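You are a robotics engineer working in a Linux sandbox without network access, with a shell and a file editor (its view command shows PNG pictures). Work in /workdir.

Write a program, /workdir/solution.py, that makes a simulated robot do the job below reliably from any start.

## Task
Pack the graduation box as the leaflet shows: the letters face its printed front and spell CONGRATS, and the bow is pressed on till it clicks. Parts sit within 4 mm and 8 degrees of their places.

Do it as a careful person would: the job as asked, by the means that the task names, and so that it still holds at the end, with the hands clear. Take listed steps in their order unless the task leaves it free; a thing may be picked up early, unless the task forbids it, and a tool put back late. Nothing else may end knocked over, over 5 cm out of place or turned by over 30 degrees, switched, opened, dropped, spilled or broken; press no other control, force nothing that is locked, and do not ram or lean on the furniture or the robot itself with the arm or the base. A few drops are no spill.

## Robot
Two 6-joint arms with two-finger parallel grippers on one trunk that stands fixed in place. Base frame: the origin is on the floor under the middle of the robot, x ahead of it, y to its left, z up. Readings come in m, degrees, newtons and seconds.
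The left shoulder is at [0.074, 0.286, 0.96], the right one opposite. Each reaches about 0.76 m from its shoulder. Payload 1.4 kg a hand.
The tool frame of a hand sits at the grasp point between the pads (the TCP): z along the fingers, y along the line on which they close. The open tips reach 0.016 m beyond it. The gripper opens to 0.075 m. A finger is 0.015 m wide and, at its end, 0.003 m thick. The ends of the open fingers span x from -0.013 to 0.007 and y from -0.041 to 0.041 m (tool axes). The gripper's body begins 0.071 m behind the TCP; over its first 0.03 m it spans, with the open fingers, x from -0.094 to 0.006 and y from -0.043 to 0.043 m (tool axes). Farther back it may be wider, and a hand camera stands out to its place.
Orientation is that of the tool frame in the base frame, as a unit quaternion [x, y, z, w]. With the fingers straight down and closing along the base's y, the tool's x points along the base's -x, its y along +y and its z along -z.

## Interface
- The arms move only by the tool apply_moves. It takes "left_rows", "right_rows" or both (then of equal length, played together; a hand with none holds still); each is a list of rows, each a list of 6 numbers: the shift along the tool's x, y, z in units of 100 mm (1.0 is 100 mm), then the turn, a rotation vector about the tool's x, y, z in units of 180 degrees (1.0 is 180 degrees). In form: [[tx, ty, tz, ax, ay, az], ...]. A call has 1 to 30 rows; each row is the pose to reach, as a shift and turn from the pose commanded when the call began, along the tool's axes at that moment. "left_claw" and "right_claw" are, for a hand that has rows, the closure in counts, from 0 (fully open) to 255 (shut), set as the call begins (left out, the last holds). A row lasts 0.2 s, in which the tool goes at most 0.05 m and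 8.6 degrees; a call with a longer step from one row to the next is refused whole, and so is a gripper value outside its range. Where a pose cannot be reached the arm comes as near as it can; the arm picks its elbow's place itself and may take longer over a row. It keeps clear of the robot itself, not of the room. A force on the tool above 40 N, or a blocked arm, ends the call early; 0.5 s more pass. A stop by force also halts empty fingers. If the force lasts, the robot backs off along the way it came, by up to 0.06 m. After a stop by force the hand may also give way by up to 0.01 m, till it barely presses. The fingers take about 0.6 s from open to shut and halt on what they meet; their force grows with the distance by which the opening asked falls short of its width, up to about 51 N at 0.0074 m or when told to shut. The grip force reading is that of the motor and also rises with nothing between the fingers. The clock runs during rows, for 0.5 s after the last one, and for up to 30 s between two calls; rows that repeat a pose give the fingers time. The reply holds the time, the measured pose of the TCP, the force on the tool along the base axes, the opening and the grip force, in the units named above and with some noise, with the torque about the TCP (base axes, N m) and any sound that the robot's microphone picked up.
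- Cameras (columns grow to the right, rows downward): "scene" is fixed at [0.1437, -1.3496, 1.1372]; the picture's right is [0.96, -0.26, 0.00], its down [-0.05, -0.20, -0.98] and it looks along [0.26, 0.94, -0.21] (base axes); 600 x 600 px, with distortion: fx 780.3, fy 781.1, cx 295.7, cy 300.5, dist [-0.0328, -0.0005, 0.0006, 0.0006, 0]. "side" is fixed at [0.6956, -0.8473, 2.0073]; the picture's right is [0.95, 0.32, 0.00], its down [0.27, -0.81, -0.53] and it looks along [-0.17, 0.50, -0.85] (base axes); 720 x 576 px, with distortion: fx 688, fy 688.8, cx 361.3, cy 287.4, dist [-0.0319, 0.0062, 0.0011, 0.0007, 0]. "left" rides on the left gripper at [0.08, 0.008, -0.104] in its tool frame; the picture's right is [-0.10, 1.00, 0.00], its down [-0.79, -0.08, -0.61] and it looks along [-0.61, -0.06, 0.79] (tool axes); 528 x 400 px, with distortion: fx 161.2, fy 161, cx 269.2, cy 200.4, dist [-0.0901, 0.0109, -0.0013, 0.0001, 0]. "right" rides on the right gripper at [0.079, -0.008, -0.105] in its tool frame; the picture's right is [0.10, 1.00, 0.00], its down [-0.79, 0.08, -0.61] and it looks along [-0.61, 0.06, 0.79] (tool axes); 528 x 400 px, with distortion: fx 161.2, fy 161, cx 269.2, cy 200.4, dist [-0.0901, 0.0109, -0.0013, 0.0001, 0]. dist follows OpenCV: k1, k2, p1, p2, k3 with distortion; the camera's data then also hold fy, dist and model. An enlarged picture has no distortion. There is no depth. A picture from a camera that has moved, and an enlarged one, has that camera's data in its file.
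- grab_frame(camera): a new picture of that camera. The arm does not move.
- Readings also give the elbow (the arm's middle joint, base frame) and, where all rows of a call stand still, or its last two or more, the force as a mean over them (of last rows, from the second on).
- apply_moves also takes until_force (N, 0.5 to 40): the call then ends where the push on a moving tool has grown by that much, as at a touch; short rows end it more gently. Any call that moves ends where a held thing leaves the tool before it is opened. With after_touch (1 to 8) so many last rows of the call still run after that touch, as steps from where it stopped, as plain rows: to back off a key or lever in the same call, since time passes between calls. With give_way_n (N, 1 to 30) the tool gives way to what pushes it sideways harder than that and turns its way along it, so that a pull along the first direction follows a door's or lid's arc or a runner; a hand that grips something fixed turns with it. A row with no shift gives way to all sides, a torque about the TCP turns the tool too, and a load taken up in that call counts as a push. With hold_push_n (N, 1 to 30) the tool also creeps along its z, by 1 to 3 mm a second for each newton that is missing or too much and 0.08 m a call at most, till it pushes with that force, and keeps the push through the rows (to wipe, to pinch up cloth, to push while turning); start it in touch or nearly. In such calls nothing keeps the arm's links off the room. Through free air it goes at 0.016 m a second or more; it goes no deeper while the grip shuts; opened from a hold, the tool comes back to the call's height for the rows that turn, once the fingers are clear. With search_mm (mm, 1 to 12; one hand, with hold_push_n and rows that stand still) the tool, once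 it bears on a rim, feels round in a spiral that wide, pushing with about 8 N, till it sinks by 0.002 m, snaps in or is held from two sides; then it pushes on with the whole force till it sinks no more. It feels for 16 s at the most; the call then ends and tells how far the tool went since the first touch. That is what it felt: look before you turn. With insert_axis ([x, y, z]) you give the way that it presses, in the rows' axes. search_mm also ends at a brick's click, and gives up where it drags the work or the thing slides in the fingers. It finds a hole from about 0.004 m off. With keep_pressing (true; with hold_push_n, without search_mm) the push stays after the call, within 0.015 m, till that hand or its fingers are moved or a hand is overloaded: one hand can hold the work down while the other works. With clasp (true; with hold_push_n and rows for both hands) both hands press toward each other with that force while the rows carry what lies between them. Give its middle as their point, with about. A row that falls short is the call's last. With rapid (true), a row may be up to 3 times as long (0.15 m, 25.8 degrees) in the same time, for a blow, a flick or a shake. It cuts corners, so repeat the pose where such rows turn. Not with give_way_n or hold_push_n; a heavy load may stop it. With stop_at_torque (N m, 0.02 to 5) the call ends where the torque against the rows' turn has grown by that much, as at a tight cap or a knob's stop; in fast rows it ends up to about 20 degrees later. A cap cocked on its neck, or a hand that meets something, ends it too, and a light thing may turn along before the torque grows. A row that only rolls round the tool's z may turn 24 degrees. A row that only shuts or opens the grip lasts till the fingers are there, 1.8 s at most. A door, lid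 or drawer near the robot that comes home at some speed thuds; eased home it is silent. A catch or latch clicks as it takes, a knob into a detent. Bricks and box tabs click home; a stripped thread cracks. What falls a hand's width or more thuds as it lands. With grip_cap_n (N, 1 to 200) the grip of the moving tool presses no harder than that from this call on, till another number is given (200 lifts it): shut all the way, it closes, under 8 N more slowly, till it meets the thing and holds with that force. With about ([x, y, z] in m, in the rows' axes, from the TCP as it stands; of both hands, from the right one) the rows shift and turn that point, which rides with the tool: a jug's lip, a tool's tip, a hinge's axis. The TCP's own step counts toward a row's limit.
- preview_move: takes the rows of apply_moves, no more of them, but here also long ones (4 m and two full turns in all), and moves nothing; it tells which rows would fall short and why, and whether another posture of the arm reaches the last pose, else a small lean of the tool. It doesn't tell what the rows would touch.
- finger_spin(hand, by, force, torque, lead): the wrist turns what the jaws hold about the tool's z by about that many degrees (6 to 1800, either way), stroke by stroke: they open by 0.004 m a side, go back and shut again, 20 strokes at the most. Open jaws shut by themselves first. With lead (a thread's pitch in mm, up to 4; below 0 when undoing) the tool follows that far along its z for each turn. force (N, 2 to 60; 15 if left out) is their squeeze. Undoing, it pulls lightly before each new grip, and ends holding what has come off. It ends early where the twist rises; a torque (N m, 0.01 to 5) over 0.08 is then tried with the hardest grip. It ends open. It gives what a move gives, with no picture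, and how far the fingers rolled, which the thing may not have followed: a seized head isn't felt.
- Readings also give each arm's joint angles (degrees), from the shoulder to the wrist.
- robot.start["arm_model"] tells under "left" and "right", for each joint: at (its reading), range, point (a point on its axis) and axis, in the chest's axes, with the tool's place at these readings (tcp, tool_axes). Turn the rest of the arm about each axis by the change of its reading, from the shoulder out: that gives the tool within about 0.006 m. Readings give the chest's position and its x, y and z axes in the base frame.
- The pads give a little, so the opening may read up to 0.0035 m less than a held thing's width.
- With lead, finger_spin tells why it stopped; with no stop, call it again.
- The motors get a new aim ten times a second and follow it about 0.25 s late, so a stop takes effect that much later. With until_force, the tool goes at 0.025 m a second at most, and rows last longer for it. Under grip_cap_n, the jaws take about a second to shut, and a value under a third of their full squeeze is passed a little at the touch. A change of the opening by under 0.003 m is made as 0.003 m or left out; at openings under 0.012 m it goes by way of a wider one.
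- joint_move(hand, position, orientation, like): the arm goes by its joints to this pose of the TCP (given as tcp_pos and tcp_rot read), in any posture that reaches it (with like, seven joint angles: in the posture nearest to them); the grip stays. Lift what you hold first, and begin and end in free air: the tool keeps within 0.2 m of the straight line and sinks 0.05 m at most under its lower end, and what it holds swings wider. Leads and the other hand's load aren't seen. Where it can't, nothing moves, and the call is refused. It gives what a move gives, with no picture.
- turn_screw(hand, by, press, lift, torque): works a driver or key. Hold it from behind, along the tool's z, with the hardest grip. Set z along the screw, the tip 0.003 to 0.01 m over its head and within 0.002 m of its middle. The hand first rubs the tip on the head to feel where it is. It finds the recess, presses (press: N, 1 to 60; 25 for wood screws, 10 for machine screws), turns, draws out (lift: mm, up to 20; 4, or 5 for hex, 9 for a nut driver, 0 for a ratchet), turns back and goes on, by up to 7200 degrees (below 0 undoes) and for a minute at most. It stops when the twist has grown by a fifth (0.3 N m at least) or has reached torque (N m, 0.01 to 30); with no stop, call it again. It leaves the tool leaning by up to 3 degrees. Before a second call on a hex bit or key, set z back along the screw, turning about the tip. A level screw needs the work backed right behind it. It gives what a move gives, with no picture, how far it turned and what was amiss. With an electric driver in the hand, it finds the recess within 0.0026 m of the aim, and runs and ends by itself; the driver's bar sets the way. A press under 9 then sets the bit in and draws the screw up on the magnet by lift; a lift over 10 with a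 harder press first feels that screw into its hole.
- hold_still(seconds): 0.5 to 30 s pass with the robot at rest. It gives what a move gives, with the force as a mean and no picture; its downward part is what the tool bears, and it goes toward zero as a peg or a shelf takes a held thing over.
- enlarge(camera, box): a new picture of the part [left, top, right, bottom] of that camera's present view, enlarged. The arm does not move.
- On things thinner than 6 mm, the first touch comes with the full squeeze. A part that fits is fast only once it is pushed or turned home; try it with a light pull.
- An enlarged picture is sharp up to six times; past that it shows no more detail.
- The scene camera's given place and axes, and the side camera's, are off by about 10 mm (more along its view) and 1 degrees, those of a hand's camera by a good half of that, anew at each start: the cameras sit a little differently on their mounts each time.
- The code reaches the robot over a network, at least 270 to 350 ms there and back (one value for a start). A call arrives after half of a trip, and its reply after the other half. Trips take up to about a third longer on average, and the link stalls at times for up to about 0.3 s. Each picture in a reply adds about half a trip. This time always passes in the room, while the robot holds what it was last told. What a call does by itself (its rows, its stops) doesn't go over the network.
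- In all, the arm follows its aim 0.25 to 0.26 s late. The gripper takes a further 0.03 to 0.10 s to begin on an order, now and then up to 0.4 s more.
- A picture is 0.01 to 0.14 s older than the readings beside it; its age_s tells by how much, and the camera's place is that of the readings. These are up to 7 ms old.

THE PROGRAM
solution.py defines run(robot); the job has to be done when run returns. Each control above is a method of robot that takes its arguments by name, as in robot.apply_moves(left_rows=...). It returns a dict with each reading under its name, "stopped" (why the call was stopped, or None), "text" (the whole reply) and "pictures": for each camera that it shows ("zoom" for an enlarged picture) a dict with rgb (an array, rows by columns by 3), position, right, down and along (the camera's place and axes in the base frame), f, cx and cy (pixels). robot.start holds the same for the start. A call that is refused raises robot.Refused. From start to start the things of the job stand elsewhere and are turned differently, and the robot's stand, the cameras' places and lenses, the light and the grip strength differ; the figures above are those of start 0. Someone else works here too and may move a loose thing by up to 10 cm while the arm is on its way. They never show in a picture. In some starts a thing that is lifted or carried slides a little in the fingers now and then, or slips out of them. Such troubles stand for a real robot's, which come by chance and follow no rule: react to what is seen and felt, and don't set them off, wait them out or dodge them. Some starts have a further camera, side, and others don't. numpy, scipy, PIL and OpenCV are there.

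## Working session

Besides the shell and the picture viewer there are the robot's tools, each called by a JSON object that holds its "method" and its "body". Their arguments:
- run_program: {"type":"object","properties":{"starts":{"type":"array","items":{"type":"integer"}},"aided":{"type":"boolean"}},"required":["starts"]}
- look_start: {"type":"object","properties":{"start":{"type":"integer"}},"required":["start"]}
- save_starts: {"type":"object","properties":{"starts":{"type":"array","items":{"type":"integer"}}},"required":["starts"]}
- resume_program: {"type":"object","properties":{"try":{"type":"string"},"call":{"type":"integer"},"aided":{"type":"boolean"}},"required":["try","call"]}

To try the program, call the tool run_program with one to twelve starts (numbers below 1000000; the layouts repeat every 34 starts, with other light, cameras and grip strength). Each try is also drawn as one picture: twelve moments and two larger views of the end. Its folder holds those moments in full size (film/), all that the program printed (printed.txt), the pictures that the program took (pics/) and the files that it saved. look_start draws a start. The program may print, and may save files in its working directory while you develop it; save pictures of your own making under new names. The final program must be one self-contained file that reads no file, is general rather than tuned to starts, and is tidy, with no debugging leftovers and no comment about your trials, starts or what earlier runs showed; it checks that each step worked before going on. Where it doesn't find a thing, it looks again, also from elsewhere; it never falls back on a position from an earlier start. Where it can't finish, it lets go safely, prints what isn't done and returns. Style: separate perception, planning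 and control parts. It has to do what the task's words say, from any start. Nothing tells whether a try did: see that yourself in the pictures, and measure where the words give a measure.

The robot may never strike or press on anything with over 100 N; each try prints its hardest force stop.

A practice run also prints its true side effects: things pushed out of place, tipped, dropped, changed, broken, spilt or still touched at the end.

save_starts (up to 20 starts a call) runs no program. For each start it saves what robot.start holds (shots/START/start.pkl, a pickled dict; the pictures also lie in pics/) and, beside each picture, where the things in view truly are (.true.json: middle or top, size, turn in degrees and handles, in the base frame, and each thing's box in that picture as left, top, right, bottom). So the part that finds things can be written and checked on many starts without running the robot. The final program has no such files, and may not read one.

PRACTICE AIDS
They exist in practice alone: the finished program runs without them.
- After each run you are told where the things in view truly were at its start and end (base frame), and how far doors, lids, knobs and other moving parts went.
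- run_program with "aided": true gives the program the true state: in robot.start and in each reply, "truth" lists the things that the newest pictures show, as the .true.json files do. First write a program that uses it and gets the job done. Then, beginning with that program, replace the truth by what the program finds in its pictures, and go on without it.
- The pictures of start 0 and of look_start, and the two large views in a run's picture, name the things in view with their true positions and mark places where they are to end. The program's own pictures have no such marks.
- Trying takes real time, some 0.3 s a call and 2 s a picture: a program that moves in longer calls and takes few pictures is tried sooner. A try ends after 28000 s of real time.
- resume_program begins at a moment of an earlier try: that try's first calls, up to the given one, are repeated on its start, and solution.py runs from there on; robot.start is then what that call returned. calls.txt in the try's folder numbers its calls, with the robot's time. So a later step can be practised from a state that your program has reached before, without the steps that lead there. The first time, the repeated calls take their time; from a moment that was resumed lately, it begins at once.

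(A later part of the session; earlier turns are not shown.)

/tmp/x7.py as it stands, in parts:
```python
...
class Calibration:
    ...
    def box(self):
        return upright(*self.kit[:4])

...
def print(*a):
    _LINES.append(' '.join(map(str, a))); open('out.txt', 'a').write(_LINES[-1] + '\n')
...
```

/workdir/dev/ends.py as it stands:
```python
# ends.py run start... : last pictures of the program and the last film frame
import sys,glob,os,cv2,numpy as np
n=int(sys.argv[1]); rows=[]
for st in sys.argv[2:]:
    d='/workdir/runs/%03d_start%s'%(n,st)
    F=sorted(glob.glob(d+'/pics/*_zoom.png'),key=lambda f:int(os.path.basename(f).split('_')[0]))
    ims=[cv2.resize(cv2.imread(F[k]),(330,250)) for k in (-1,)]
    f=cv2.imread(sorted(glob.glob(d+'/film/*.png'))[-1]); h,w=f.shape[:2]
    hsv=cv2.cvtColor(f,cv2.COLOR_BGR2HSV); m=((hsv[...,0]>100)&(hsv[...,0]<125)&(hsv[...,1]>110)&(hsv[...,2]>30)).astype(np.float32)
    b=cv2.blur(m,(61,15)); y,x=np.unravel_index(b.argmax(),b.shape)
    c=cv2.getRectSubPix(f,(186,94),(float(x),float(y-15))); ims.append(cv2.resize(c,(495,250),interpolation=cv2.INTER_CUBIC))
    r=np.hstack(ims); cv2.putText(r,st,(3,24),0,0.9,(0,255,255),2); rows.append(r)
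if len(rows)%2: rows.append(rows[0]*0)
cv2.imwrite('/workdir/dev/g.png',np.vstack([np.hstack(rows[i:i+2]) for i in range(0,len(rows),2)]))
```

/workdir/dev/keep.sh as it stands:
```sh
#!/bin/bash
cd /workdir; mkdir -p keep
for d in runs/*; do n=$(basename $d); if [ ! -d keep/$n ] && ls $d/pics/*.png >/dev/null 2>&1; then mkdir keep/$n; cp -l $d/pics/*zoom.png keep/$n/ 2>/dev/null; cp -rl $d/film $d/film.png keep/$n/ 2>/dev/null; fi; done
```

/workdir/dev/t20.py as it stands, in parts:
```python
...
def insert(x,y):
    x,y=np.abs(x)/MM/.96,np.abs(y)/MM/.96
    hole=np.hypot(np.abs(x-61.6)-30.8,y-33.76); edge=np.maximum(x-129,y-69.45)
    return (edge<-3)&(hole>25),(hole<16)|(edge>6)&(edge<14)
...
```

View /workdir/dev/g.png

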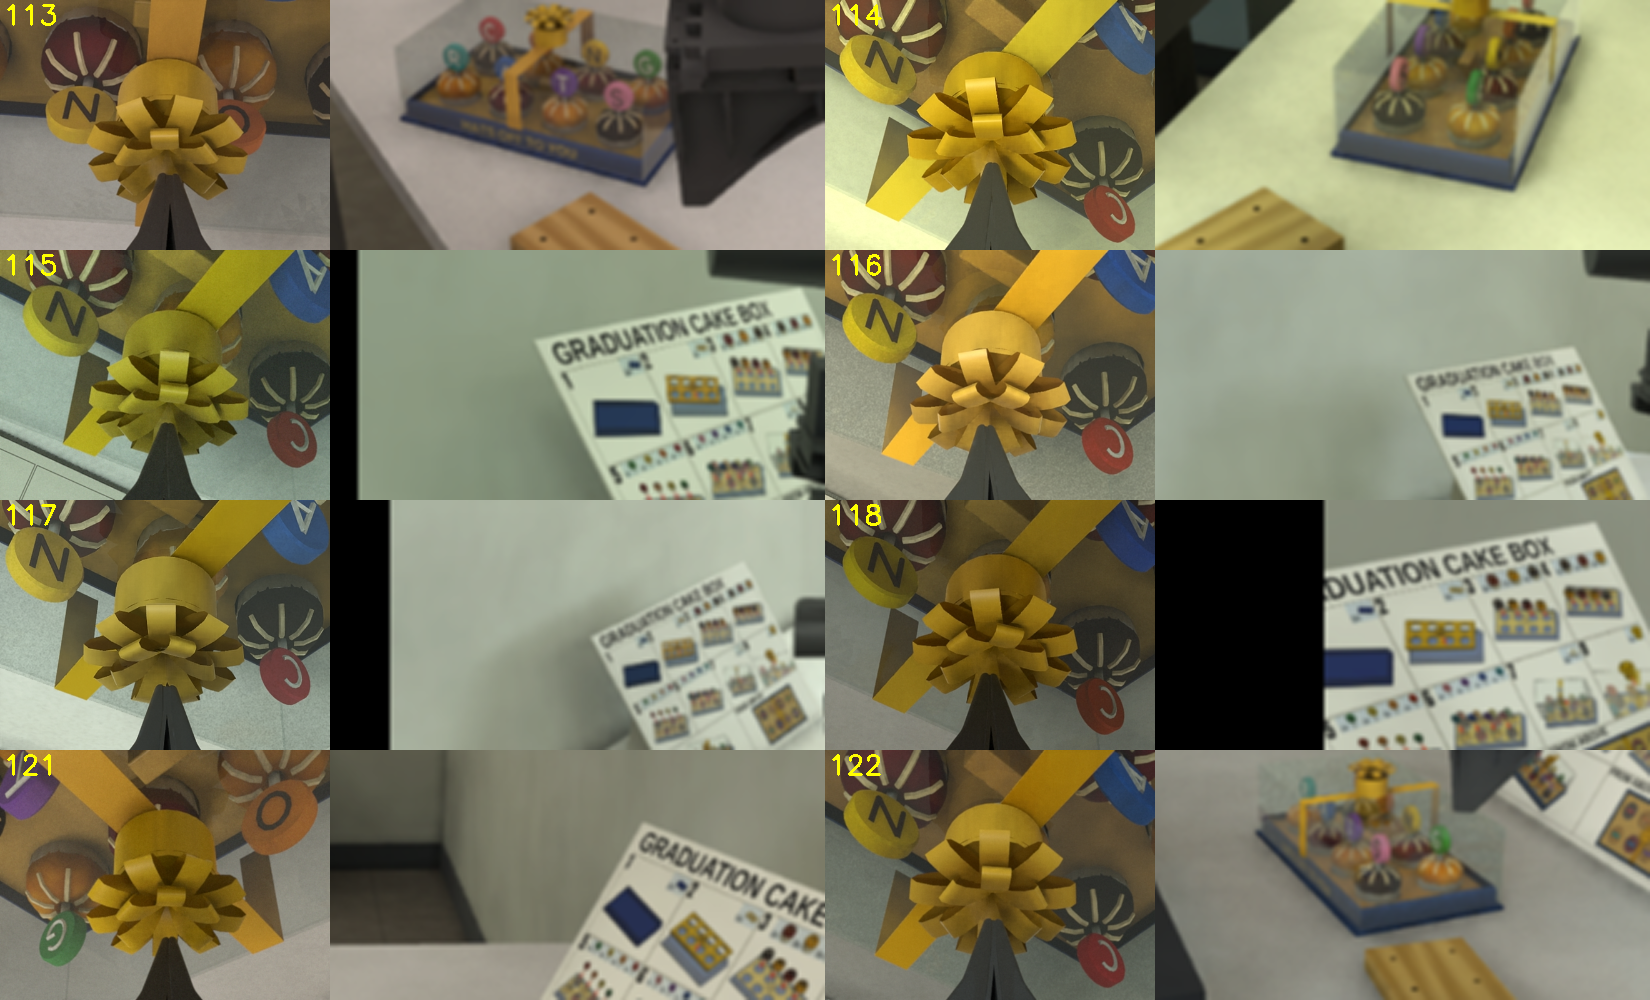

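```bash
cd /workdir && python3 - <<'E'
s=open('dev/ends.py').read()
s=s.replace("m=((hsv[...,0]>100)&(hsv[...,0]<125)&(hsv[...,1]>110)&(hsv[...,2]>30)).astype(np.float32)","f0=cv2.imread(sorted(glob.glob(d+'/film/*.png'))[0]); m=((np.abs(f.astype(int)-f0).max(2)>25)&(hsv[...,1]>90)&(hsv[...,2]>45)).astype(np.float32)").replace("(61,15)","(81,51)").replace("(186,94)","(218,110)").replace("y-15","y-4")
open('dev/ends.py','w').write(s)
E
python3 dev/ends.py 97 113 114 115 116 117 118 121 122; sed -n 255,320p src/70_job.py; cat src/90_run.py
```

```text
            if not crooked:
                break
        return True

    @property
    def clicked(self):
        return any(arm.clicked for arm in self.arms.values())

    def fasten(self, bow, seat):
        """One move towards having the bow clicked home. Returns whether it is."""
        if self.bring(bow, seat) and not self.clicked:
            side, target = self.planner.pressing(bow)
            self.hand(side).press(bow, target)
        return self.clicked

    def line_box(self):
        box = self.scene.box
        self.persist(self.draw_box)
        self.place(self.scene.insert, self.seat(box, 0, 0, Box.FLOOR, 20))
        box.shape.fill()

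    def fill_box(self):
        while len(self.cakes) < len(SLOTS):
            slot = len(self.cakes)
            seat = self.seat(self.scene.box, *SLOTS[slot], Box.FLOOR, 13)
            choice = [cake for cake in self.scene.cakes if cake.name.startswith(FLAVOURS[slot]) and cake not in self.cakes]
            cake = min(choice, key=lambda cake: 0 if seat.holds(cake) else self.planner.transfer(cake, seat).cost)
            self.place(cake, seat)
            self.cakes.append(cake)

    def spell(self):
        self.persist(self.draw_box)
        seats = {pick: self.seat(cake, 0, 0, Cake.HOLE_FLOOR, Cake.HOLE_DEPTH) for pick, cake in zip(self.scene.picks, self.cakes)}
        hemmed_in = []
        for row in (self.scene.picks[:4], self.scene.picks[4:]):
            # The hardest first, while other cakes are still free to hand it over in.
            for pick in sorted(row, key=lambda pick: -self.planner.transfer(pick, seats[pick]).cost):
                hemmed_in = [other for other in [pick] + hemmed_in if not self.try_placing(other, seats[other])]
        for pick in hemmed_in:
            self.place(pick, seats[pick])
        self.persist(self.straighten_letters)

    def cover(self):
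        self.scene.box.shape.veil()
        self.place(self.scene.lid, self.seat(self.scene.box, 0, 0, Box.LEDGE, 20))

    def adorn(self):
        self.persist(self.fasten, self.scene.bow, self.seat(self.scene.lid, 0, 0, Lid.TOP + 2, 14))

    def pack(self):
        while self.to_do:
            self.to_do[0][1]()
            self.to_do.pop(0)

    def stand_clear(self):
        """Puts down whatever is still held and takes the hands away."""
        for side, hand in self.hands.items():
            if hand.load:
                self.hand(side).put_back()
        if self.active:
            self.hands[self.active].park()


def run(robot):
    job = Job(robot)
    for part in (job.pack, job.stand_clear):
        try:
            part()
        except (Trouble, robot.Refused) as trouble:
            print(f"Stopped, because {trouble}.")
    print("Not done: " + ", ".join(name for name, _ in job.to_do) + "." if job.to_do else "The box is packed.")
```

View /workdir/dev/g.png

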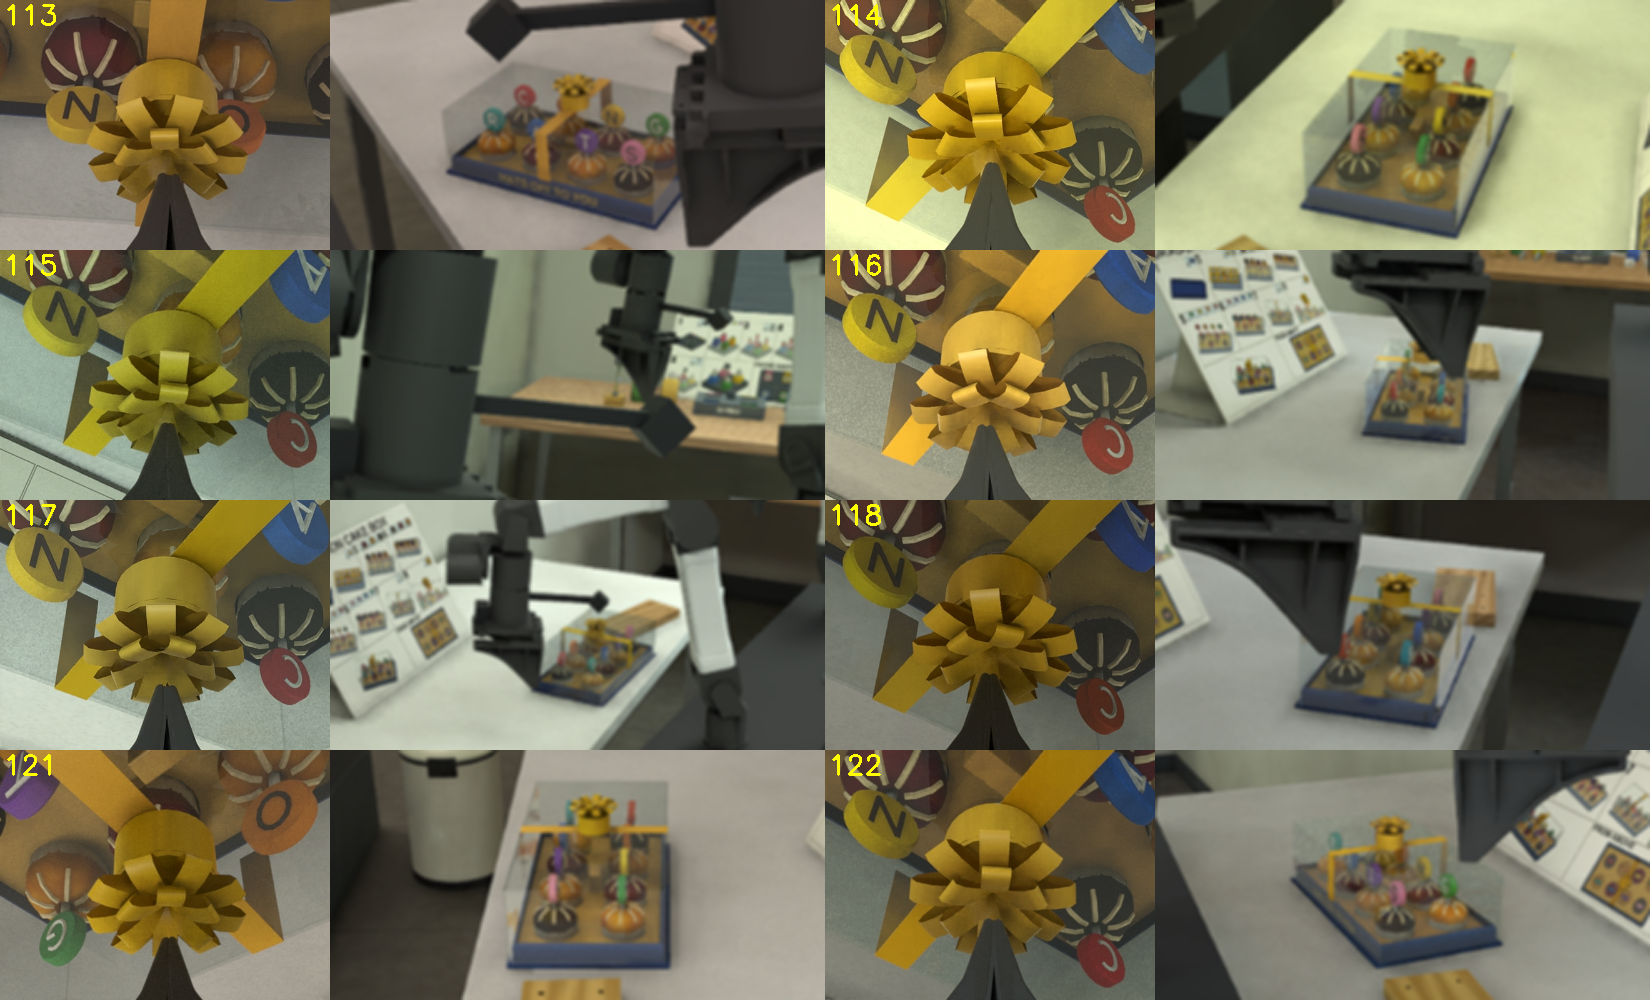

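```bash
cd /workdir && python3 -c "
import cv2,glob
f=cv2.imread(sorted(glob.glob('runs/097_start115/film/*.png'))[-1]); cv2.imwrite('dev/g.png',cv2.resize(f,None,fx=1.7,fy=1.7,interpolation=cv2.INTER_CUBIC))"; cmp solution.py keep/final_097.py && echo same
```

```text
same
```

View /workdir/dev/g.png

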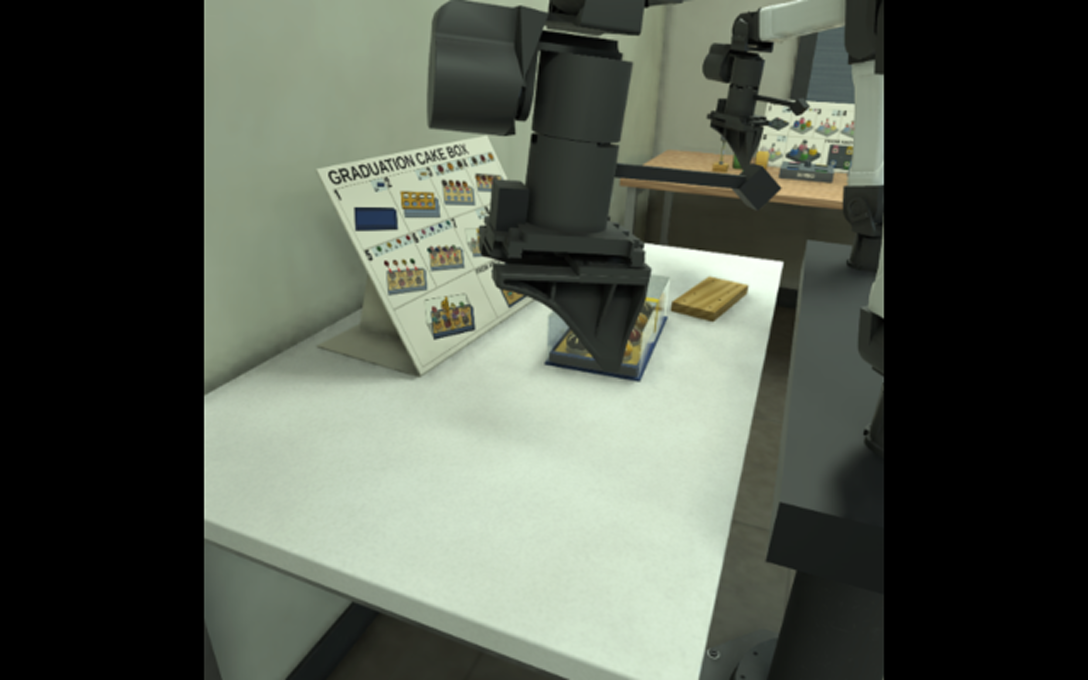

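{"method": "run_program", "body": {"starts": [123,124,125,126,127,128,129,130]}}

```text
start 123: the program ran to its end; ended at 1429 s after 799 calls; force stops 0; side effects: none; picture: runs/098_start123/film.png
truly, at the start (base frame, m): graduation gift box middle [0.485, -0.07, 0.746], turned -72.0 degrees; card insert middle [0.624, -0.424, 0.751], turned 12.0 degrees; chocolate bite cake middle [0.367, 0.214, 0.754], turned 7.0 degrees; lemon bite cake middle [0.369, 0.133, 0.754], turned -159.0 degrees; red velvet bite cake middle [0.285, 0.356, 0.754], turned -84.0 degrees; lemon bite cake middle [0.318, 0.007, 0.754], turned 97.0 degrees; lemon bite cake middle [0.29, 0.271, 0.754], turned 4.0 degrees; red velvet bite cake middle [0.523, 0.492, 0.754], turned -31.0 degrees; lemon bite cake middle [0.282, 0.088, 0.754], turned 89.0 degrees; chocolate bite cake middle [0.269, 0.171, 0.754], turned -89.0 degrees; red letter pick middle [0.36, -0.392, 0.765], turned -83.0 degrees; orange letter pick middle [0.42, -0.437, 0.765], turned -83.0 degrees; yellow letter pick middle [0.349, -0.291, 0.765], turned -83.0 degrees; green letter pick middle [0.407, -0.335, 0.765], turned -83.0 degrees; teal letter pick middle [0.368, -0.443, 0.765], turned -83.0 degrees; blue letter pick middle [0.402, -0.285, 0.765], turned -83.0 degrees
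truly, at the end (base frame, m): graduation gift box middle [0.484, -0.069, 0.746], turned -72.0 degrees; card insert middle [0.484, -0.069, 0.755], turned 108.0 degrees; chocolate bite cake middle [0.487, 0.029, 0.757], turned -5.0 degrees; lemon bite cake middle [0.544, -0.146, 0.757], turned 177.0 degrees; red velvet bite cake middle [0.443, -0.051, 0.757], turned 176.0 degrees; lemon bite cake middle [0.508, -0.03, 0.757], turned 118.0 degrees; lemon bite cake middle [0.424, 0.009, 0.757], turned -4.0 degrees; red velvet bite cake middle [0.525, -0.087, 0.757], turned -64.0 degrees; lemon bite cake middle [0.462, -0.109, 0.757], turned 41.0 degrees; chocolate bite cake middle [0.48, -0.167, 0.757], turned -139.0 degrees; red letter pick middle [0.487, 0.028, 0.784], turned -72.0 degrees; orange letter pick middle [0.508, -0.03, 0.784], turned -72.0 degrees; yellow letter pick middle [0.526, -0.088, 0.784], turned -72.0 degrees; green letter pick middle [0.546, -0.147, 0.784], turned -72.0 degrees; teal letter pick middle [0.424, 0.009, 0.784], turned -72.0 degrees; blue letter pick middle [0.444, -0.051, 0.784], turned -71.0 degrees
The box is packed.

start 124: the program ran to its end; ended at 1993 s after 1150 calls; force stops 0; side effects: none; picture: runs/098_start124/film.png
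truly, at the start (base frame, m): graduation gift box middle [0.706, -0.013, 0.755], turned -91.0 degrees; card insert middle [0.715, -0.373, 0.759], turned -38.0 degrees; chocolate bite cake middle [0.6, 0.41, 0.762], turned -22.0 degrees; lemon bite cake middle [0.517, 0.385, 0.762], turned 77.0 degrees; red velvet bite cake middle [0.547, 0.174, 0.762], turned -115.0 degrees; lemon bite cake middle [0.631, 0.215, 0.762], turned -37.0 degrees; lemon bite cake middle [0.567, 0.258, 0.762], turned -3.0 degrees; red velvet bite cake middle [0.606, 0.539, 0.762], turned -104.0 degrees; lemon bite cake middle [0.553, 0.098, 0.762], turned -29.0 degrees; chocolate bite cake middle [0.535, 0.449, 0.762], turned 160.0 degrees; red letter pick middle [0.482, -0.257, 0.773], turned -89.0 degrees; orange letter pick middle [0.533, -0.304, 0.773], turned -89.0 degrees; yellow letter pick middle [0.479, -0.16, 0.773], turned -89.0 degrees; green letter pick middle [0.53, -0.207, 0.773], turned -89.0 degrees; teal letter pick middle [0.483, -0.305, 0.773], turned -89.0 degrees; blue letter pick middle [0.529, -0.159, 0.773], turned -89.0 degrees
truly, at the end (base frame, m): graduation gift box middle [0.565, 0.179, 0.755], turned -92.0 degrees; card insert middle [0.565, 0.18, 0.763], turned 87.0 degrees; chocolate bite cake middle [0.6, 0.264, 0.766], turned -29.0 degrees; lemon bite cake middle [0.593, 0.092, 0.766], turned 48.0 degrees; red velvet bite cake middle [0.595, 0.15, 0.766], turned -112.0 degrees; lemon bite cake middle [0.531, 0.152, 0.766], turned -27.0 degrees; lemon bite cake middle [0.538, 0.267, 0.766], turned 21.0 degrees; red velvet bite cake middle [0.536, 0.21, 0.766], turned -114.0 degrees; lemon bite cake middle [0.599, 0.207, 0.766], turned -25.0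 degrees; chocolate bite cake middle [0.53, 0.096, 0.766], turned 111.0 degrees; red letter pick middle [0.601, 0.264, 0.791], turned -93.0 degrees; orange letter pick middle [0.599, 0.208, 0.791], turned -92.0 degrees; yellow letter pick middle [0.595, 0.148, 0.791], turned -92.0 degrees; green letter pick middle [0.595, 0.092, 0.791], turned -92.0 degrees; teal letter pick middle [0.54, 0.267, 0.791], turned -92.0 degrees; blue letter pick middle [0.534, 0.21, 0.791], turned -92.0 degrees
The box is packed.

start 125: the program ran to its end; ended at 1573 s after 962 calls; force stops 0; side effects: none; picture: runs/098_start125/film.png
truly, at the start (base frame, m): graduation gift box middle [0.64, -0.074, 0.756], turned -100.0 degrees; card insert middle [0.615, -0.404, 0.761], turned -94.0 degrees; chocolate bite cake middle [0.568, 0.286, 0.763], turned -107.0 degrees; lemon bite cake middle [0.468, 0.338, 0.763], turned -3.0 degrees; red velvet bite cake middle [0.445, 0.169, 0.763], turned 94.0 degrees; lemon bite cake middle [0.505, -0.018, 0.763], turned 93.0 degrees; lemon bite cake middle [0.442, 0.247, 0.763], turned 21.0 degrees; red velvet bite cake middle [0.546, 0.431, 0.763], turned 172.0 degrees; lemon bite cake middle [0.767, 0.122, 0.763], turned 125.0 degrees; chocolate bite cake middle [0.537, 0.205, 0.763], turned -53.0 degrees; red letter pick middle [0.416, -0.346, 0.775], turned -108.0 degrees; orange letter pick middle [0.451, -0.412, 0.775], turned -108.0 degrees; yellow letter pick middle [0.448, -0.251, 0.775], turned -108.0 degrees; green letter pick middle [0.482, -0.314, 0.775], turned -108.0 degrees; teal letter pick middle [0.401, -0.396, 0.775], turned -108.0 degrees; blue letter pick middle [0.497, -0.266, 0.775],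 turned -108.0 degrees
truly, at the end (base frame, m): graduation gift box middle [0.504, -0.046, 0.756], turned -89.0 degrees; card insert middle [0.503, -0.047, 0.764], turned -89.0 degrees; chocolate bite cake middle [0.534, 0.045, 0.767], turned -155.0 degrees; lemon bite cake middle [0.468, 0.045, 0.767], turned -67.0 degrees; red velvet bite cake middle [0.468, -0.017, 0.767], turned 69.0 degrees; lemon bite cake middle [0.536, -0.016, 0.767], turned 114.0 degrees; lemon bite cake middle [0.539, -0.136, 0.767], turned -23.0 degrees; red velvet bite cake middle [0.536, -0.076, 0.767], turned 114.0 degrees; lemon bite cake middle [0.471, -0.078, 0.767], turned 158.0 degrees; chocolate bite cake middle [0.471, -0.138, 0.767], turned -66.0 degrees; red letter pick middle [0.534, 0.045, 0.794], turned -88.0 degrees; orange letter pick middle [0.535, -0.016, 0.794], turned -89.0 degrees; yellow letter pick middle [0.538, -0.077, 0.794], turned -89.0 degrees; green letter pick middle [0.54, -0.137, 0.794], turned -89.0 degrees; teal letter pick middle [0.467, 0.044, 0.794], turned -89.0 degrees; blue letter pick middle [0.468, -0.017, 0.794], turned -90.0 degrees
The box is packed.

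start 126: the program ran to its end; ended at 1989 s after 1182 calls; force stops 0; side effects: none; picture: runs/098_start126/film.png
truly, at the start (base frame, m): graduation gift box middle [0.654, 0.072, 0.756], turned -88.0 degrees; card insert middle [0.716, -0.241, 0.761], turned 86.0 degrees; chocolate bite cake middle [0.688, 0.632, 0.763], turned 38.0 degrees; lemon bite cake middle [0.454, 0.578, 0.763], turned -160.0 degrees; red velvet bite cake middle [0.503, 0.049, 0.763], turned 100.0 degrees; lemon bite cake middle [0.473, 0.303, 0.763], turned -34.0 degrees; lemon bite cake middle [0.467, 0.417, 0.763], turned -114.0 degrees; red velvet bite cake middle [0.554, 0.385, 0.763], turned -76.0 degrees; lemon bite cake middle [0.511, 0.208, 0.763], turned 16.0 degrees; chocolate bite cake middle [0.511, 0.499, 0.763], turned 69.0 degrees; red letter pick middle [0.485, -0.218, 0.775], turned -89.0 degrees; orange letter pick middle [0.538, -0.266, 0.775], turned -89.0 degrees; yellow letter pick middle [0.483, -0.12, 0.775], turned -89.0 degrees; green letter pick middle [0.535, -0.168, 0.775], turned -89.0 degrees; teal letter pick middle [0.486, -0.267, 0.775], turned -89.0 degrees; blue letter pick middle [0.534, -0.119, 0.775], turned -89.0 degrees
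truly, at the end (base frame, m): graduation gift box middle [0.518, 0.079, 0.756], turned -87.0 degrees; card insert middle [0.518, 0.079, 0.765], turned 93.0 degrees; chocolate bite cake middle [0.49, -0.011, 0.767], turned -25.0 degrees; lemon bite cake middle [0.548, 0.111, 0.767], turned 161.0 degrees; red velvet bite cake middle [0.553, 0.051, 0.767], turned 71.0 degrees; lemon bite cake middle [0.556, -0.006, 0.767], turned -72.0 degrees; lemon bite cake middle [0.482, 0.164, 0.767], turned -151.0 degrees; red velvet bite cake middle [0.484, 0.107, 0.767], turned -155.0 degrees; lemon bite cake middle [0.486, 0.048, 0.767], turned -5.0 degrees; chocolate bite cake middle [0.546, 0.168, 0.767], turned 26.0 degrees; red letter pick middle [0.545, 0.168, 0.793], turned -86.0 degrees; orange letter pick middle [0.549, 0.111, 0.793], turned -86.0 degrees; yellow letter pick middle [0.553, 0.05, 0.793], turned -87.0 degrees; green letter pick middle [0.555, -0.007, 0.793], turned -87.0 degrees; teal letter pick middle [0.481, 0.164, 0.793], turned -87.0 degrees; blue letter pick middle [0.484, 0.106, 0.793], turned -87.0 degrees
The box is packed.

start 127: the program ran to its end; ended at 1504 s after 870 calls; force stops 0; side effects: none; picture: runs/098_start127/film.png
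truly, at the start (base frame, m): graduation gift box middle [0.625, -0.08, 0.743], turned 70.0 degrees; card insert middle [0.65, -0.431, 0.748], turned 47.0 degrees; chocolate bite cake middle [0.495, 0.507, 0.751], turned -114.0 degrees; lemon bite cake middle [0.379, 0.493, 0.751], turned -144.0 degrees; red velvet bite cake middle [0.375, -0.111, 0.751], turned -55.0 degrees; lemon bite cake middle [0.436, 0.059, 0.751], turned -180.0 degrees; lemon bite cake middle [0.397, 0.337, 0.751], turned 5.0 degrees; red velvet bite cake middle [0.452, 0.435, 0.751], turned -7.0 degrees; lemon bite cake middle [0.492, 0.268, 0.751], turned -134.0 degrees; chocolate bite cake middle [0.401, 0.157, 0.751], turned 64.0 degrees; red letter pick middle [0.316, -0.33, 0.763], turned -97.0 degrees; orange letter pick middle [0.361, -0.387, 0.763], turned -97.0 degrees; yellow letter pick middle [0.329, -0.231, 0.763], turned -97.0 degrees; green letter pick middle [0.374, -0.287, 0.763], turned -97.0 degrees; teal letter pick middle [0.309, -0.38, 0.763], turned -97.0 degrees; blue letter pick middle [0.38, -0.237, 0.763], turned -97.0 degrees
truly, at the end (base frame, m): graduation gift box middle [0.447, -0.017, 0.743], turned 106.0 degrees; card insert middle [0.447, -0.016, 0.752], turned 105.0 degrees; chocolate bite cake middle [0.439, -0.111, 0.755], turned 173.0 degrees; lemon bite cake middle [0.392, 0.063, 0.755], turned 158.0 degrees; red velvet bite cake middle [0.486, -0.037, 0.755], turned -52.0 degrees; lemon bite cake middle [0.423, -0.053, 0.755], turned 113.0 degrees; lemon bite cake middle [0.47, 0.021, 0.755], turned -22.0 degrees; red velvet bite cake middle [0.406, 0.004, 0.755], turned -52.0 degrees; lemon bite cake middle [0.502, -0.094, 0.755], turned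 -157.0 degrees; chocolate bite cake middle [0.455, 0.079, 0.755], turned 23.0 degrees; red letter pick middle [0.438, -0.111, 0.781], turned -75.0 degrees; orange letter pick middle [0.422, -0.053, 0.781], turned -74.0 degrees; yellow letter pick middle [0.406, 0.005, 0.781], turned -74.0 degrees; green letter pick middle [0.391, 0.064, 0.781], turned -75.0 degrees; teal letter pick middle [0.501, -0.094, 0.781], turned -75.0 degrees; blue letter pick middle [0.486, -0.038, 0.781], turned -75.0 degrees
The box is packed.

start 128: the program ran to its end; ended at 1486 s after 884 calls; force stops 0; side effects: none; picture: runs/098_start128/film.png
truly, at the start (base frame, m): graduation gift box middle [0.536, -0.14, 0.748], turned -93.0 degrees; card insert middle [0.489, -0.472, 0.753], turned -100.0 degrees; chocolate bite cake middle [0.456, 0.174, 0.755], turned -110.0 degrees; lemon bite cake middle [0.463, 0.398, 0.755], turned -139.0 degrees; red velvet bite cake middle [0.665, 0.049, 0.755], turned 57.0 degrees; lemon bite cake middle [0.445, 0.285, 0.755], turned 176.0 degrees; lemon bite cake middle [0.442, 0.082, 0.755], turned -54.0 degrees; red velvet bite cake middle [0.39, 0.43, 0.755], turned 144.0 degrees; lemon bite cake middle [0.403, -0.046, 0.755], turned -94.0 degrees; chocolate bite cake middle [0.365, 0.163, 0.755], turned -142.0 degrees; red letter pick middle [0.322, -0.341, 0.767], turned -89.0 degrees; orange letter pick middle [0.375, -0.389, 0.767], turned -89.0 degrees; yellow letter pick middle [0.32, -0.242, 0.767], turned -89.0 degrees; green letter pick middle [0.372, -0.291, 0.767], turned -89.0 degrees; teal letter pick middle [0.323, -0.391, 0.767], turned -89.0 degrees; blue letter pick middle [0.371, -0.241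, 0.767], turned -89.0 degrees
truly, at the end (base frame, m): graduation gift box middle [0.437, -0.053, 0.748], turned -68.0 degrees; card insert middle [0.437, -0.053, 0.757], turned -69.0 degrees; chocolate bite cake middle [0.439, -0.148, 0.759], turned -136.0 degrees; lemon bite cake middle [0.499, -0.122, 0.759], turned 164.0 degrees; red velvet bite cake middle [0.397, -0.038, 0.759], turned 29.0 degrees; lemon bite cake middle [0.418, -0.092, 0.759], turned 74.0 degrees; lemon bite cake middle [0.456, -0.013, 0.759], turned -91.0 degrees; red velvet bite cake middle [0.477, -0.067, 0.759], turned 75.0 degrees; lemon bite cake middle [0.375, 0.018, 0.759], turned -93.0 degrees; chocolate bite cake middle [0.435, 0.042, 0.759], turned -133.0 degrees; red letter pick middle [0.435, 0.043, 0.785], turned -68.0 degrees; orange letter pick middle [0.455, -0.013, 0.785], turned -69.0 degrees; yellow letter pick middle [0.477, -0.068, 0.785], turned -68.0 degrees; green letter pick middle [0.5, -0.122, 0.785], turned -69.0 degrees; teal letter pick middle [0.376, 0.019, 0.785], turned -69.0 degrees; blue letter pick middle [0.397, -0.037, 0.785], turned -68.0 degrees
The box is packed.

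start 129: the program ran to its end; ended at 2113 s after 1266 calls; force stops 0; side effects: none; picture: runs/098_start129/film.png
truly, at the start (base frame, m): graduation gift box middle [0.691, -0.015, 0.758], turned -179.0 degrees; card insert middle [0.751, -0.327, 0.763], turned 159.0 degrees; chocolate bite cake middle [0.545, 0.214, 0.765], turned 1.0 degrees; lemon bite cake middle [0.601, 0.463, 0.765], turned -86.0 degrees; red velvet bite cake middle [0.488, -0.066, 0.765], turned -21.0 degrees; lemon bite cake middle [0.591, 0.312, 0.765], turned -66.0 degrees; lemon bite cake middle [0.486, 0.14, 0.765], turned -129.0 degrees; red velvet bite cake middle [0.509, 0.398, 0.765], turned 2.0 degrees; lemon bite cake middle [0.509, 0.29, 0.765], turned -159.0 degrees; chocolate bite cake middle [0.573, 0.547, 0.765], turned 115.0 degrees; red letter pick middle [0.443, -0.283, 0.777], turned -98.0 degrees; orange letter pick middle [0.489, -0.343, 0.777], turned -98.0 degrees; yellow letter pick middle [0.458, -0.18, 0.777], turned -98.0 degrees; green letter pick middle [0.504, -0.24, 0.777], turned -98.0 degrees; teal letter pick middle [0.435, -0.335, 0.777], turned -98.0 degrees; blue letter pick middle [0.512, -0.188, 0.777], turned -98.0 degrees
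truly, at the end (base frame, m): graduation gift box middle [0.531, 0.053, 0.758], turned -98.0 degrees; card insert middle [0.531, 0.054, 0.767], turned -98.0 degrees; chocolate bite cake middle [0.579, 0.143, 0.769], turned 29.0 degrees; lemon bite cake middle [0.493, 0.029, 0.769], turned -119.0 degrees; red velvet bite cake middle [0.502, 0.09, 0.769], turned -45.0 degrees; lemon bite cake middle [0.511, 0.151, 0.769], turned -61.0 degrees; lemon bite cake middle [0.553, -0.044, 0.769], turned -121.0 degrees; red velvet bite cake middle [0.561, 0.019, 0.769], turned -28.0 degrees; lemon bite cake middle [0.569, 0.079, 0.769], turned -164.0 degrees; chocolate bite cake middle [0.484, -0.034, 0.769], turned 14.0 degrees; red letter pick middle [0.577, 0.143, 0.797], turned -98.0 degrees; orange letter pick middle [0.569, 0.078, 0.797], turned -98.0 degrees; yellow letter pick middle [0.56, 0.019, 0.797], turned -98.0 degrees; green letter pick middle [0.552, -0.044, 0.797], turned -98.0 degrees; teal letter pick middle [0.509, 0.151, 0.797], turned -98.0 degrees; blue letter pick middle [0.5, 0.09, 0.797], turned -98.0 degrees
The box is packed.

start 130: the program ran to its end; ended at 1626 s after 900 calls; force stops 0; side effects: none; picture: runs/098_start130/film.png
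truly, at the start (base frame, m): graduation gift box middle [0.621, -0.007, 0.758], turned -93.0 degrees; card insert middle [0.725, -0.441, 0.763], turned -148.0 degrees; chocolate bite cake middle [0.553, 0.249, 0.765], turned -101.0 degrees; lemon bite cake middle [0.529, 0.179, 0.765], turned 173.0 degrees; red velvet bite cake middle [0.567, 0.394, 0.765], turned 42.0 degrees; lemon bite cake middle [0.461, 0.043, 0.765], turned -1.0 degrees; lemon bite cake middle [0.463, 0.247, 0.765], turned -14.0 degrees; red velvet bite cake middle [0.513, 0.502, 0.765], turned 171.0 degrees; lemon bite cake middle [0.571, -0.217, 0.765], turned 99.0 degrees; chocolate bite cake middle [0.448, 0.172, 0.765], turned 18.0 degrees; red letter pick middle [0.416, -0.32, 0.777], turned -98.0 degrees; orange letter pick middle [0.459, -0.376, 0.777], turned -98.0 degrees; yellow letter pick middle [0.429, -0.223, 0.777], turned -98.0 degrees; green letter pick middle [0.473, -0.279, 0.777], turned -98.0 degrees; teal letter pick middle [0.409, -0.369, 0.777], turned -98.0 degrees; blue letter pick middle [0.48, -0.23, 0.777], turned -98.0 degrees
truly, at the end (base frame, m): graduation gift box middle [0.505, -0.039, 0.758], turned -93.0 degrees; card insert middle [0.504, -0.039, 0.767], turned -93.0 degrees; chocolate bite cake middle [0.467, -0.124, 0.769], turned -160.0 degrees; lemon bite cake middle [0.47, -0.065, 0.769], turned 172.0 degrees; red velvet bite cake middle [0.473, -0.007, 0.769], turned -24.0 degrees; lemon bite cake middle [0.532, -0.128, 0.769], turned -43.0 degrees; lemon bite cake middle [0.478, 0.049, 0.769], turned -72.0 degrees; red velvet bite cake middle [0.534, -0.069, 0.769], turned 112.0 degrees; lemon bite cake middle [0.537, -0.011, 0.769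], turned 106.0 degrees; chocolate bite cake middle [0.54, 0.047, 0.769], turned -26.0 degrees; red letter pick middle [0.54, 0.047, 0.795], turned -93.0 degrees; orange letter pick middle [0.537, -0.011, 0.795], turned -94.0 degrees; yellow letter pick middle [0.535, -0.07, 0.794], turned -94.0 degrees; green letter pick middle [0.532, -0.129, 0.795], turned -93.0 degrees; teal letter pick middle [0.478, 0.048, 0.795], turned -93.0 degrees; blue letter pick middle [0.473, -0.007, 0.795], turned -94.0 degrees
The box is packed.
```

```bash
cd /workdir && bash dev/keep.sh; python3 dev/ends.py 98 123 124 125 126 127 128 129 130; cat > dev/meas.py <<'E'
import numpy as np
# start: box(x,y,yaw) insert(x,y,yaw) | cakes | picks(x,y,yaw) | teal and blue at the start (for the scale)
D={
113:("442 -39 -55 442 -39 -56","463 -128 433 -82 400 -33 516 -94 366 15 484 -46 451 2 418 50","418 50 -55 451 2 -56 484 -47 -56 516 -92 -56 366 14 -55 399 -34 -55","371 -370 384 -217"),
114:("423 -90 -93 422 -90 86","462 1 395 3 453 -123 457 -62 388 -117 390 -57 449 -184 383 -180","462 2 -93 456 -62 -94 453 -123 -93 450 -184 -94 394 4 -92 390 -57 -93","242 -466 362 -354"),
115:("441 -50 -87 441 -50 -87","468 38 471 -20 475 -76 478 -134 406 35 407 -23 411 -80 415 -136","469 37 -87 471 -20 -87 475 -77 -87 477 -135 -87 407 35 -87 409 -23 -87","270 -366 351 -237"),
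116:("448 -22 -80 447 -22 100","430 -115 400 60 483 -45 419 -56 493 -103 409 3 474 12 465 72","467 72 -80 475 12 -81 484 -46 -80 494 -103 -80 399 60 -81 409 3 -80","402 -379 418 -222"),
117:("470 -48 -87 471 -48 93","497 42 502 -17 504 -75 433 37 507 -135 436 -22 440 -80 443 -137","497 42 -87 503 -17 -87 504 -76 -87 507 -136 -87 434 37 -87 437 -21 -87","464 -377 547 -245"),
118:("430 -11 -83 430 -11 97","407 -105 385 74 393 14 460 23 473 -97 466 -36 402 -43 451 84","452 85 -84 460 24 -83 466 -36 -83 474 -96 -82 385 74 -83 392 14 -82","420 -363 433 -203"),
121:("493 56 -87 493 57 -88","521 149 529 -32 459 86 460 26 525 88 527 27 457 147 463 -34","523 149 -87 524 87 -87 526 28 -87 529 -32 -87 456 147 -86 458 85 -87","484 -305 521 -148"),
122:("427 -47 -87 426 -47 -87","454 45 388 43 460 -76 464 -137 396 -79 390 -18 458 -15 398 -138","454 46 -87 457 -15 -86 460 -76 -87 464 -135 -86 389 42 -86 390 -18 -86","346 -418 409 -270"),
123:("484 -69 -72 484 -69 108","487 29 544 -146 443 -51 508 -30 424 9 525 -87 462 -109 480 -167","487 28 -72 508 -30 -72 526 -88 -72 546 -147 -72 424 9 -72 444 -51 -71","368 -443 402 -285"),
124:("565 179 -92 565 180 87","600 264 593 92 595 150 531 152 538 267 536 210 599 207 530 96","601 264 -93 599 208 -92 595 148 -92 595 92 -92 540 267 -92 534 210 -92","483 -305 529 -159"),
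125:("504 -46 -89 503 -47 -89","534 45 468 45 468 -17 536 -16 539 -136 536 -76 471 -78 471 -138","534 45 -88 535 -16 -89 538 -77 -89 540 -137 -89 467 44 -89 468 -17 -90","401 -396 497 -266"),
126:("518 79 -87 518 79 93","490 -11 548 111 553 51 556 -6 482 164 484 107 486 48 546 168","545 168 -86 549 111 -86 553 50 -87 555 -7 -87 481 164 -87 484 106 -87","486 -267 534 -119"),
127:("447 -17 106 447 -16 105","439 -111 392 63 486 -37 423 -53 470 21 406 4 502 -94 455 79","438 -111 -75 422 -53 -74 406 5 -74 391 64 -75 501 -94 -75 486 -38 -75","309 -380 380 -237"),
128:("437 -53 -68 437 -53 -69","439 -148 499 -122 397 -38 418 -92 456 -13 477 -67 375 18 435 42","435 43 -68 455 -13 -69 477 -68 -68 500 -122 -69 376 19 -69 397 -37 -68","323 -391 371 -241"),
129:("531 53 -98 531 54 -98","579 143 493 29 502 90 511 151 553 -44 561 19 569 79 484 -34","577 143 -98 569 78 -98 560 19 -98 552 -44 -98 509 151 -98 500 90 -98","435 -335 512 -188"),
130:("505 -39 -93 504 -39 -93","467 -124 470 -65 473 -7 532 -128 478 49 534 -69 537 -11 540 47","540 47 -93 537 -11 -94 535 -70 -94 532 -129 -93 478 48 -93 473 -7 -94","409 -369 480 -230"),
}
for st,v in D.items():
    b,c,p,s=[np.array(x.split(),float) for x in v]; c=c.reshape(-1,2); p=p.reshape(-1,3)
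    k=np.hypot(*(s[2:]-s[:2]))/np.hypot(153,51)
    a=np.radians(b[2]); R=np.array([[np.cos(a),-np.sin(a)],[np.sin(a),np.cos(a)]])
    S=np.array([(x,y) for y in (34,-34) for x in (-93,-31,31,93)])*k@R.T+b[:2]
    dc=np.linalg.norm(c[:,None]-S,axis=2); slot=dc.argmin(1)
    fl=''.join(np.array(list('clrllrlc'))[np.argsort(slot)])
    print(st,'scale %.3f'%k,fl,'insert %.1f'%np.hypot(*(b[3:5]-b[:2])),'cakes %.1f'%dc.min(1).max(),'picks %.1f'%np.linalg.norm(p[:,:2]-S[:6],axis=1).max(),'yaw %d'%np.abs((p[:,2]-b[2]+90)%180-90).max())
E
python3 dev/meas.py
```

```text
113 scale 0.952 clrllrlc insert 0.0 cakes 3.9 picks 3.4 yaw 1
114 scale 1.018 clrllrlc insert 1.0 cakes 4.3 picks 3.6 yaw 1
115 scale 0.944 clrllrlc insert 0.0 cakes 3.7 picks 2.9 yaw 0
116 scale 0.979 clrllrlc insert 1.0 cakes 4.6 picks 3.8 yaw 1
117 scale 0.967 clrllrlc insert 1.0 cakes 3.1 picks 3.4 yaw 0
118 scale 0.995 clrllrlc insert 0.0 cakes 3.3 picks 2.9 yaw 1
121 scale 1.000 clrllrlc insert 1.0 cakes 4.8 picks 4.2 yaw 1
122 scale 0.997 clrllrlc insert 1.0 cakes 3.4 picks 3.3 yaw 1
123 scale 1.002 clrllrlc insert 0.0 cakes 1.6 picks 2.2 yaw 1
124 scale 0.949 clrllrlc insert 1.0 cakes 4.1 picks 4.4 yaw 1
125 scale 1.002 clrllrlc insert 1.4 cakes 3.7 picks 3.7 yaw 1
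126 scale 0.965 clrllrlc insert 0.0 cakes 3.2 picks 2.9 yaw 1
127 scale 0.990 clrllrlc insert 1.0 cakes 3.9 picks 4.3 yaw 1
128 scale 0.977 clrllrlc insert 0.0 cakes 3.9 picks 3.8 yaw 1
129 scale 1.029 clrllrlc insert 1.0 cakes 3.0 picks 2.7 yaw 0
130 scale 0.968 clrllrlc insert 1.0 cakes 3.8 picks 4.7 yaw 1
```

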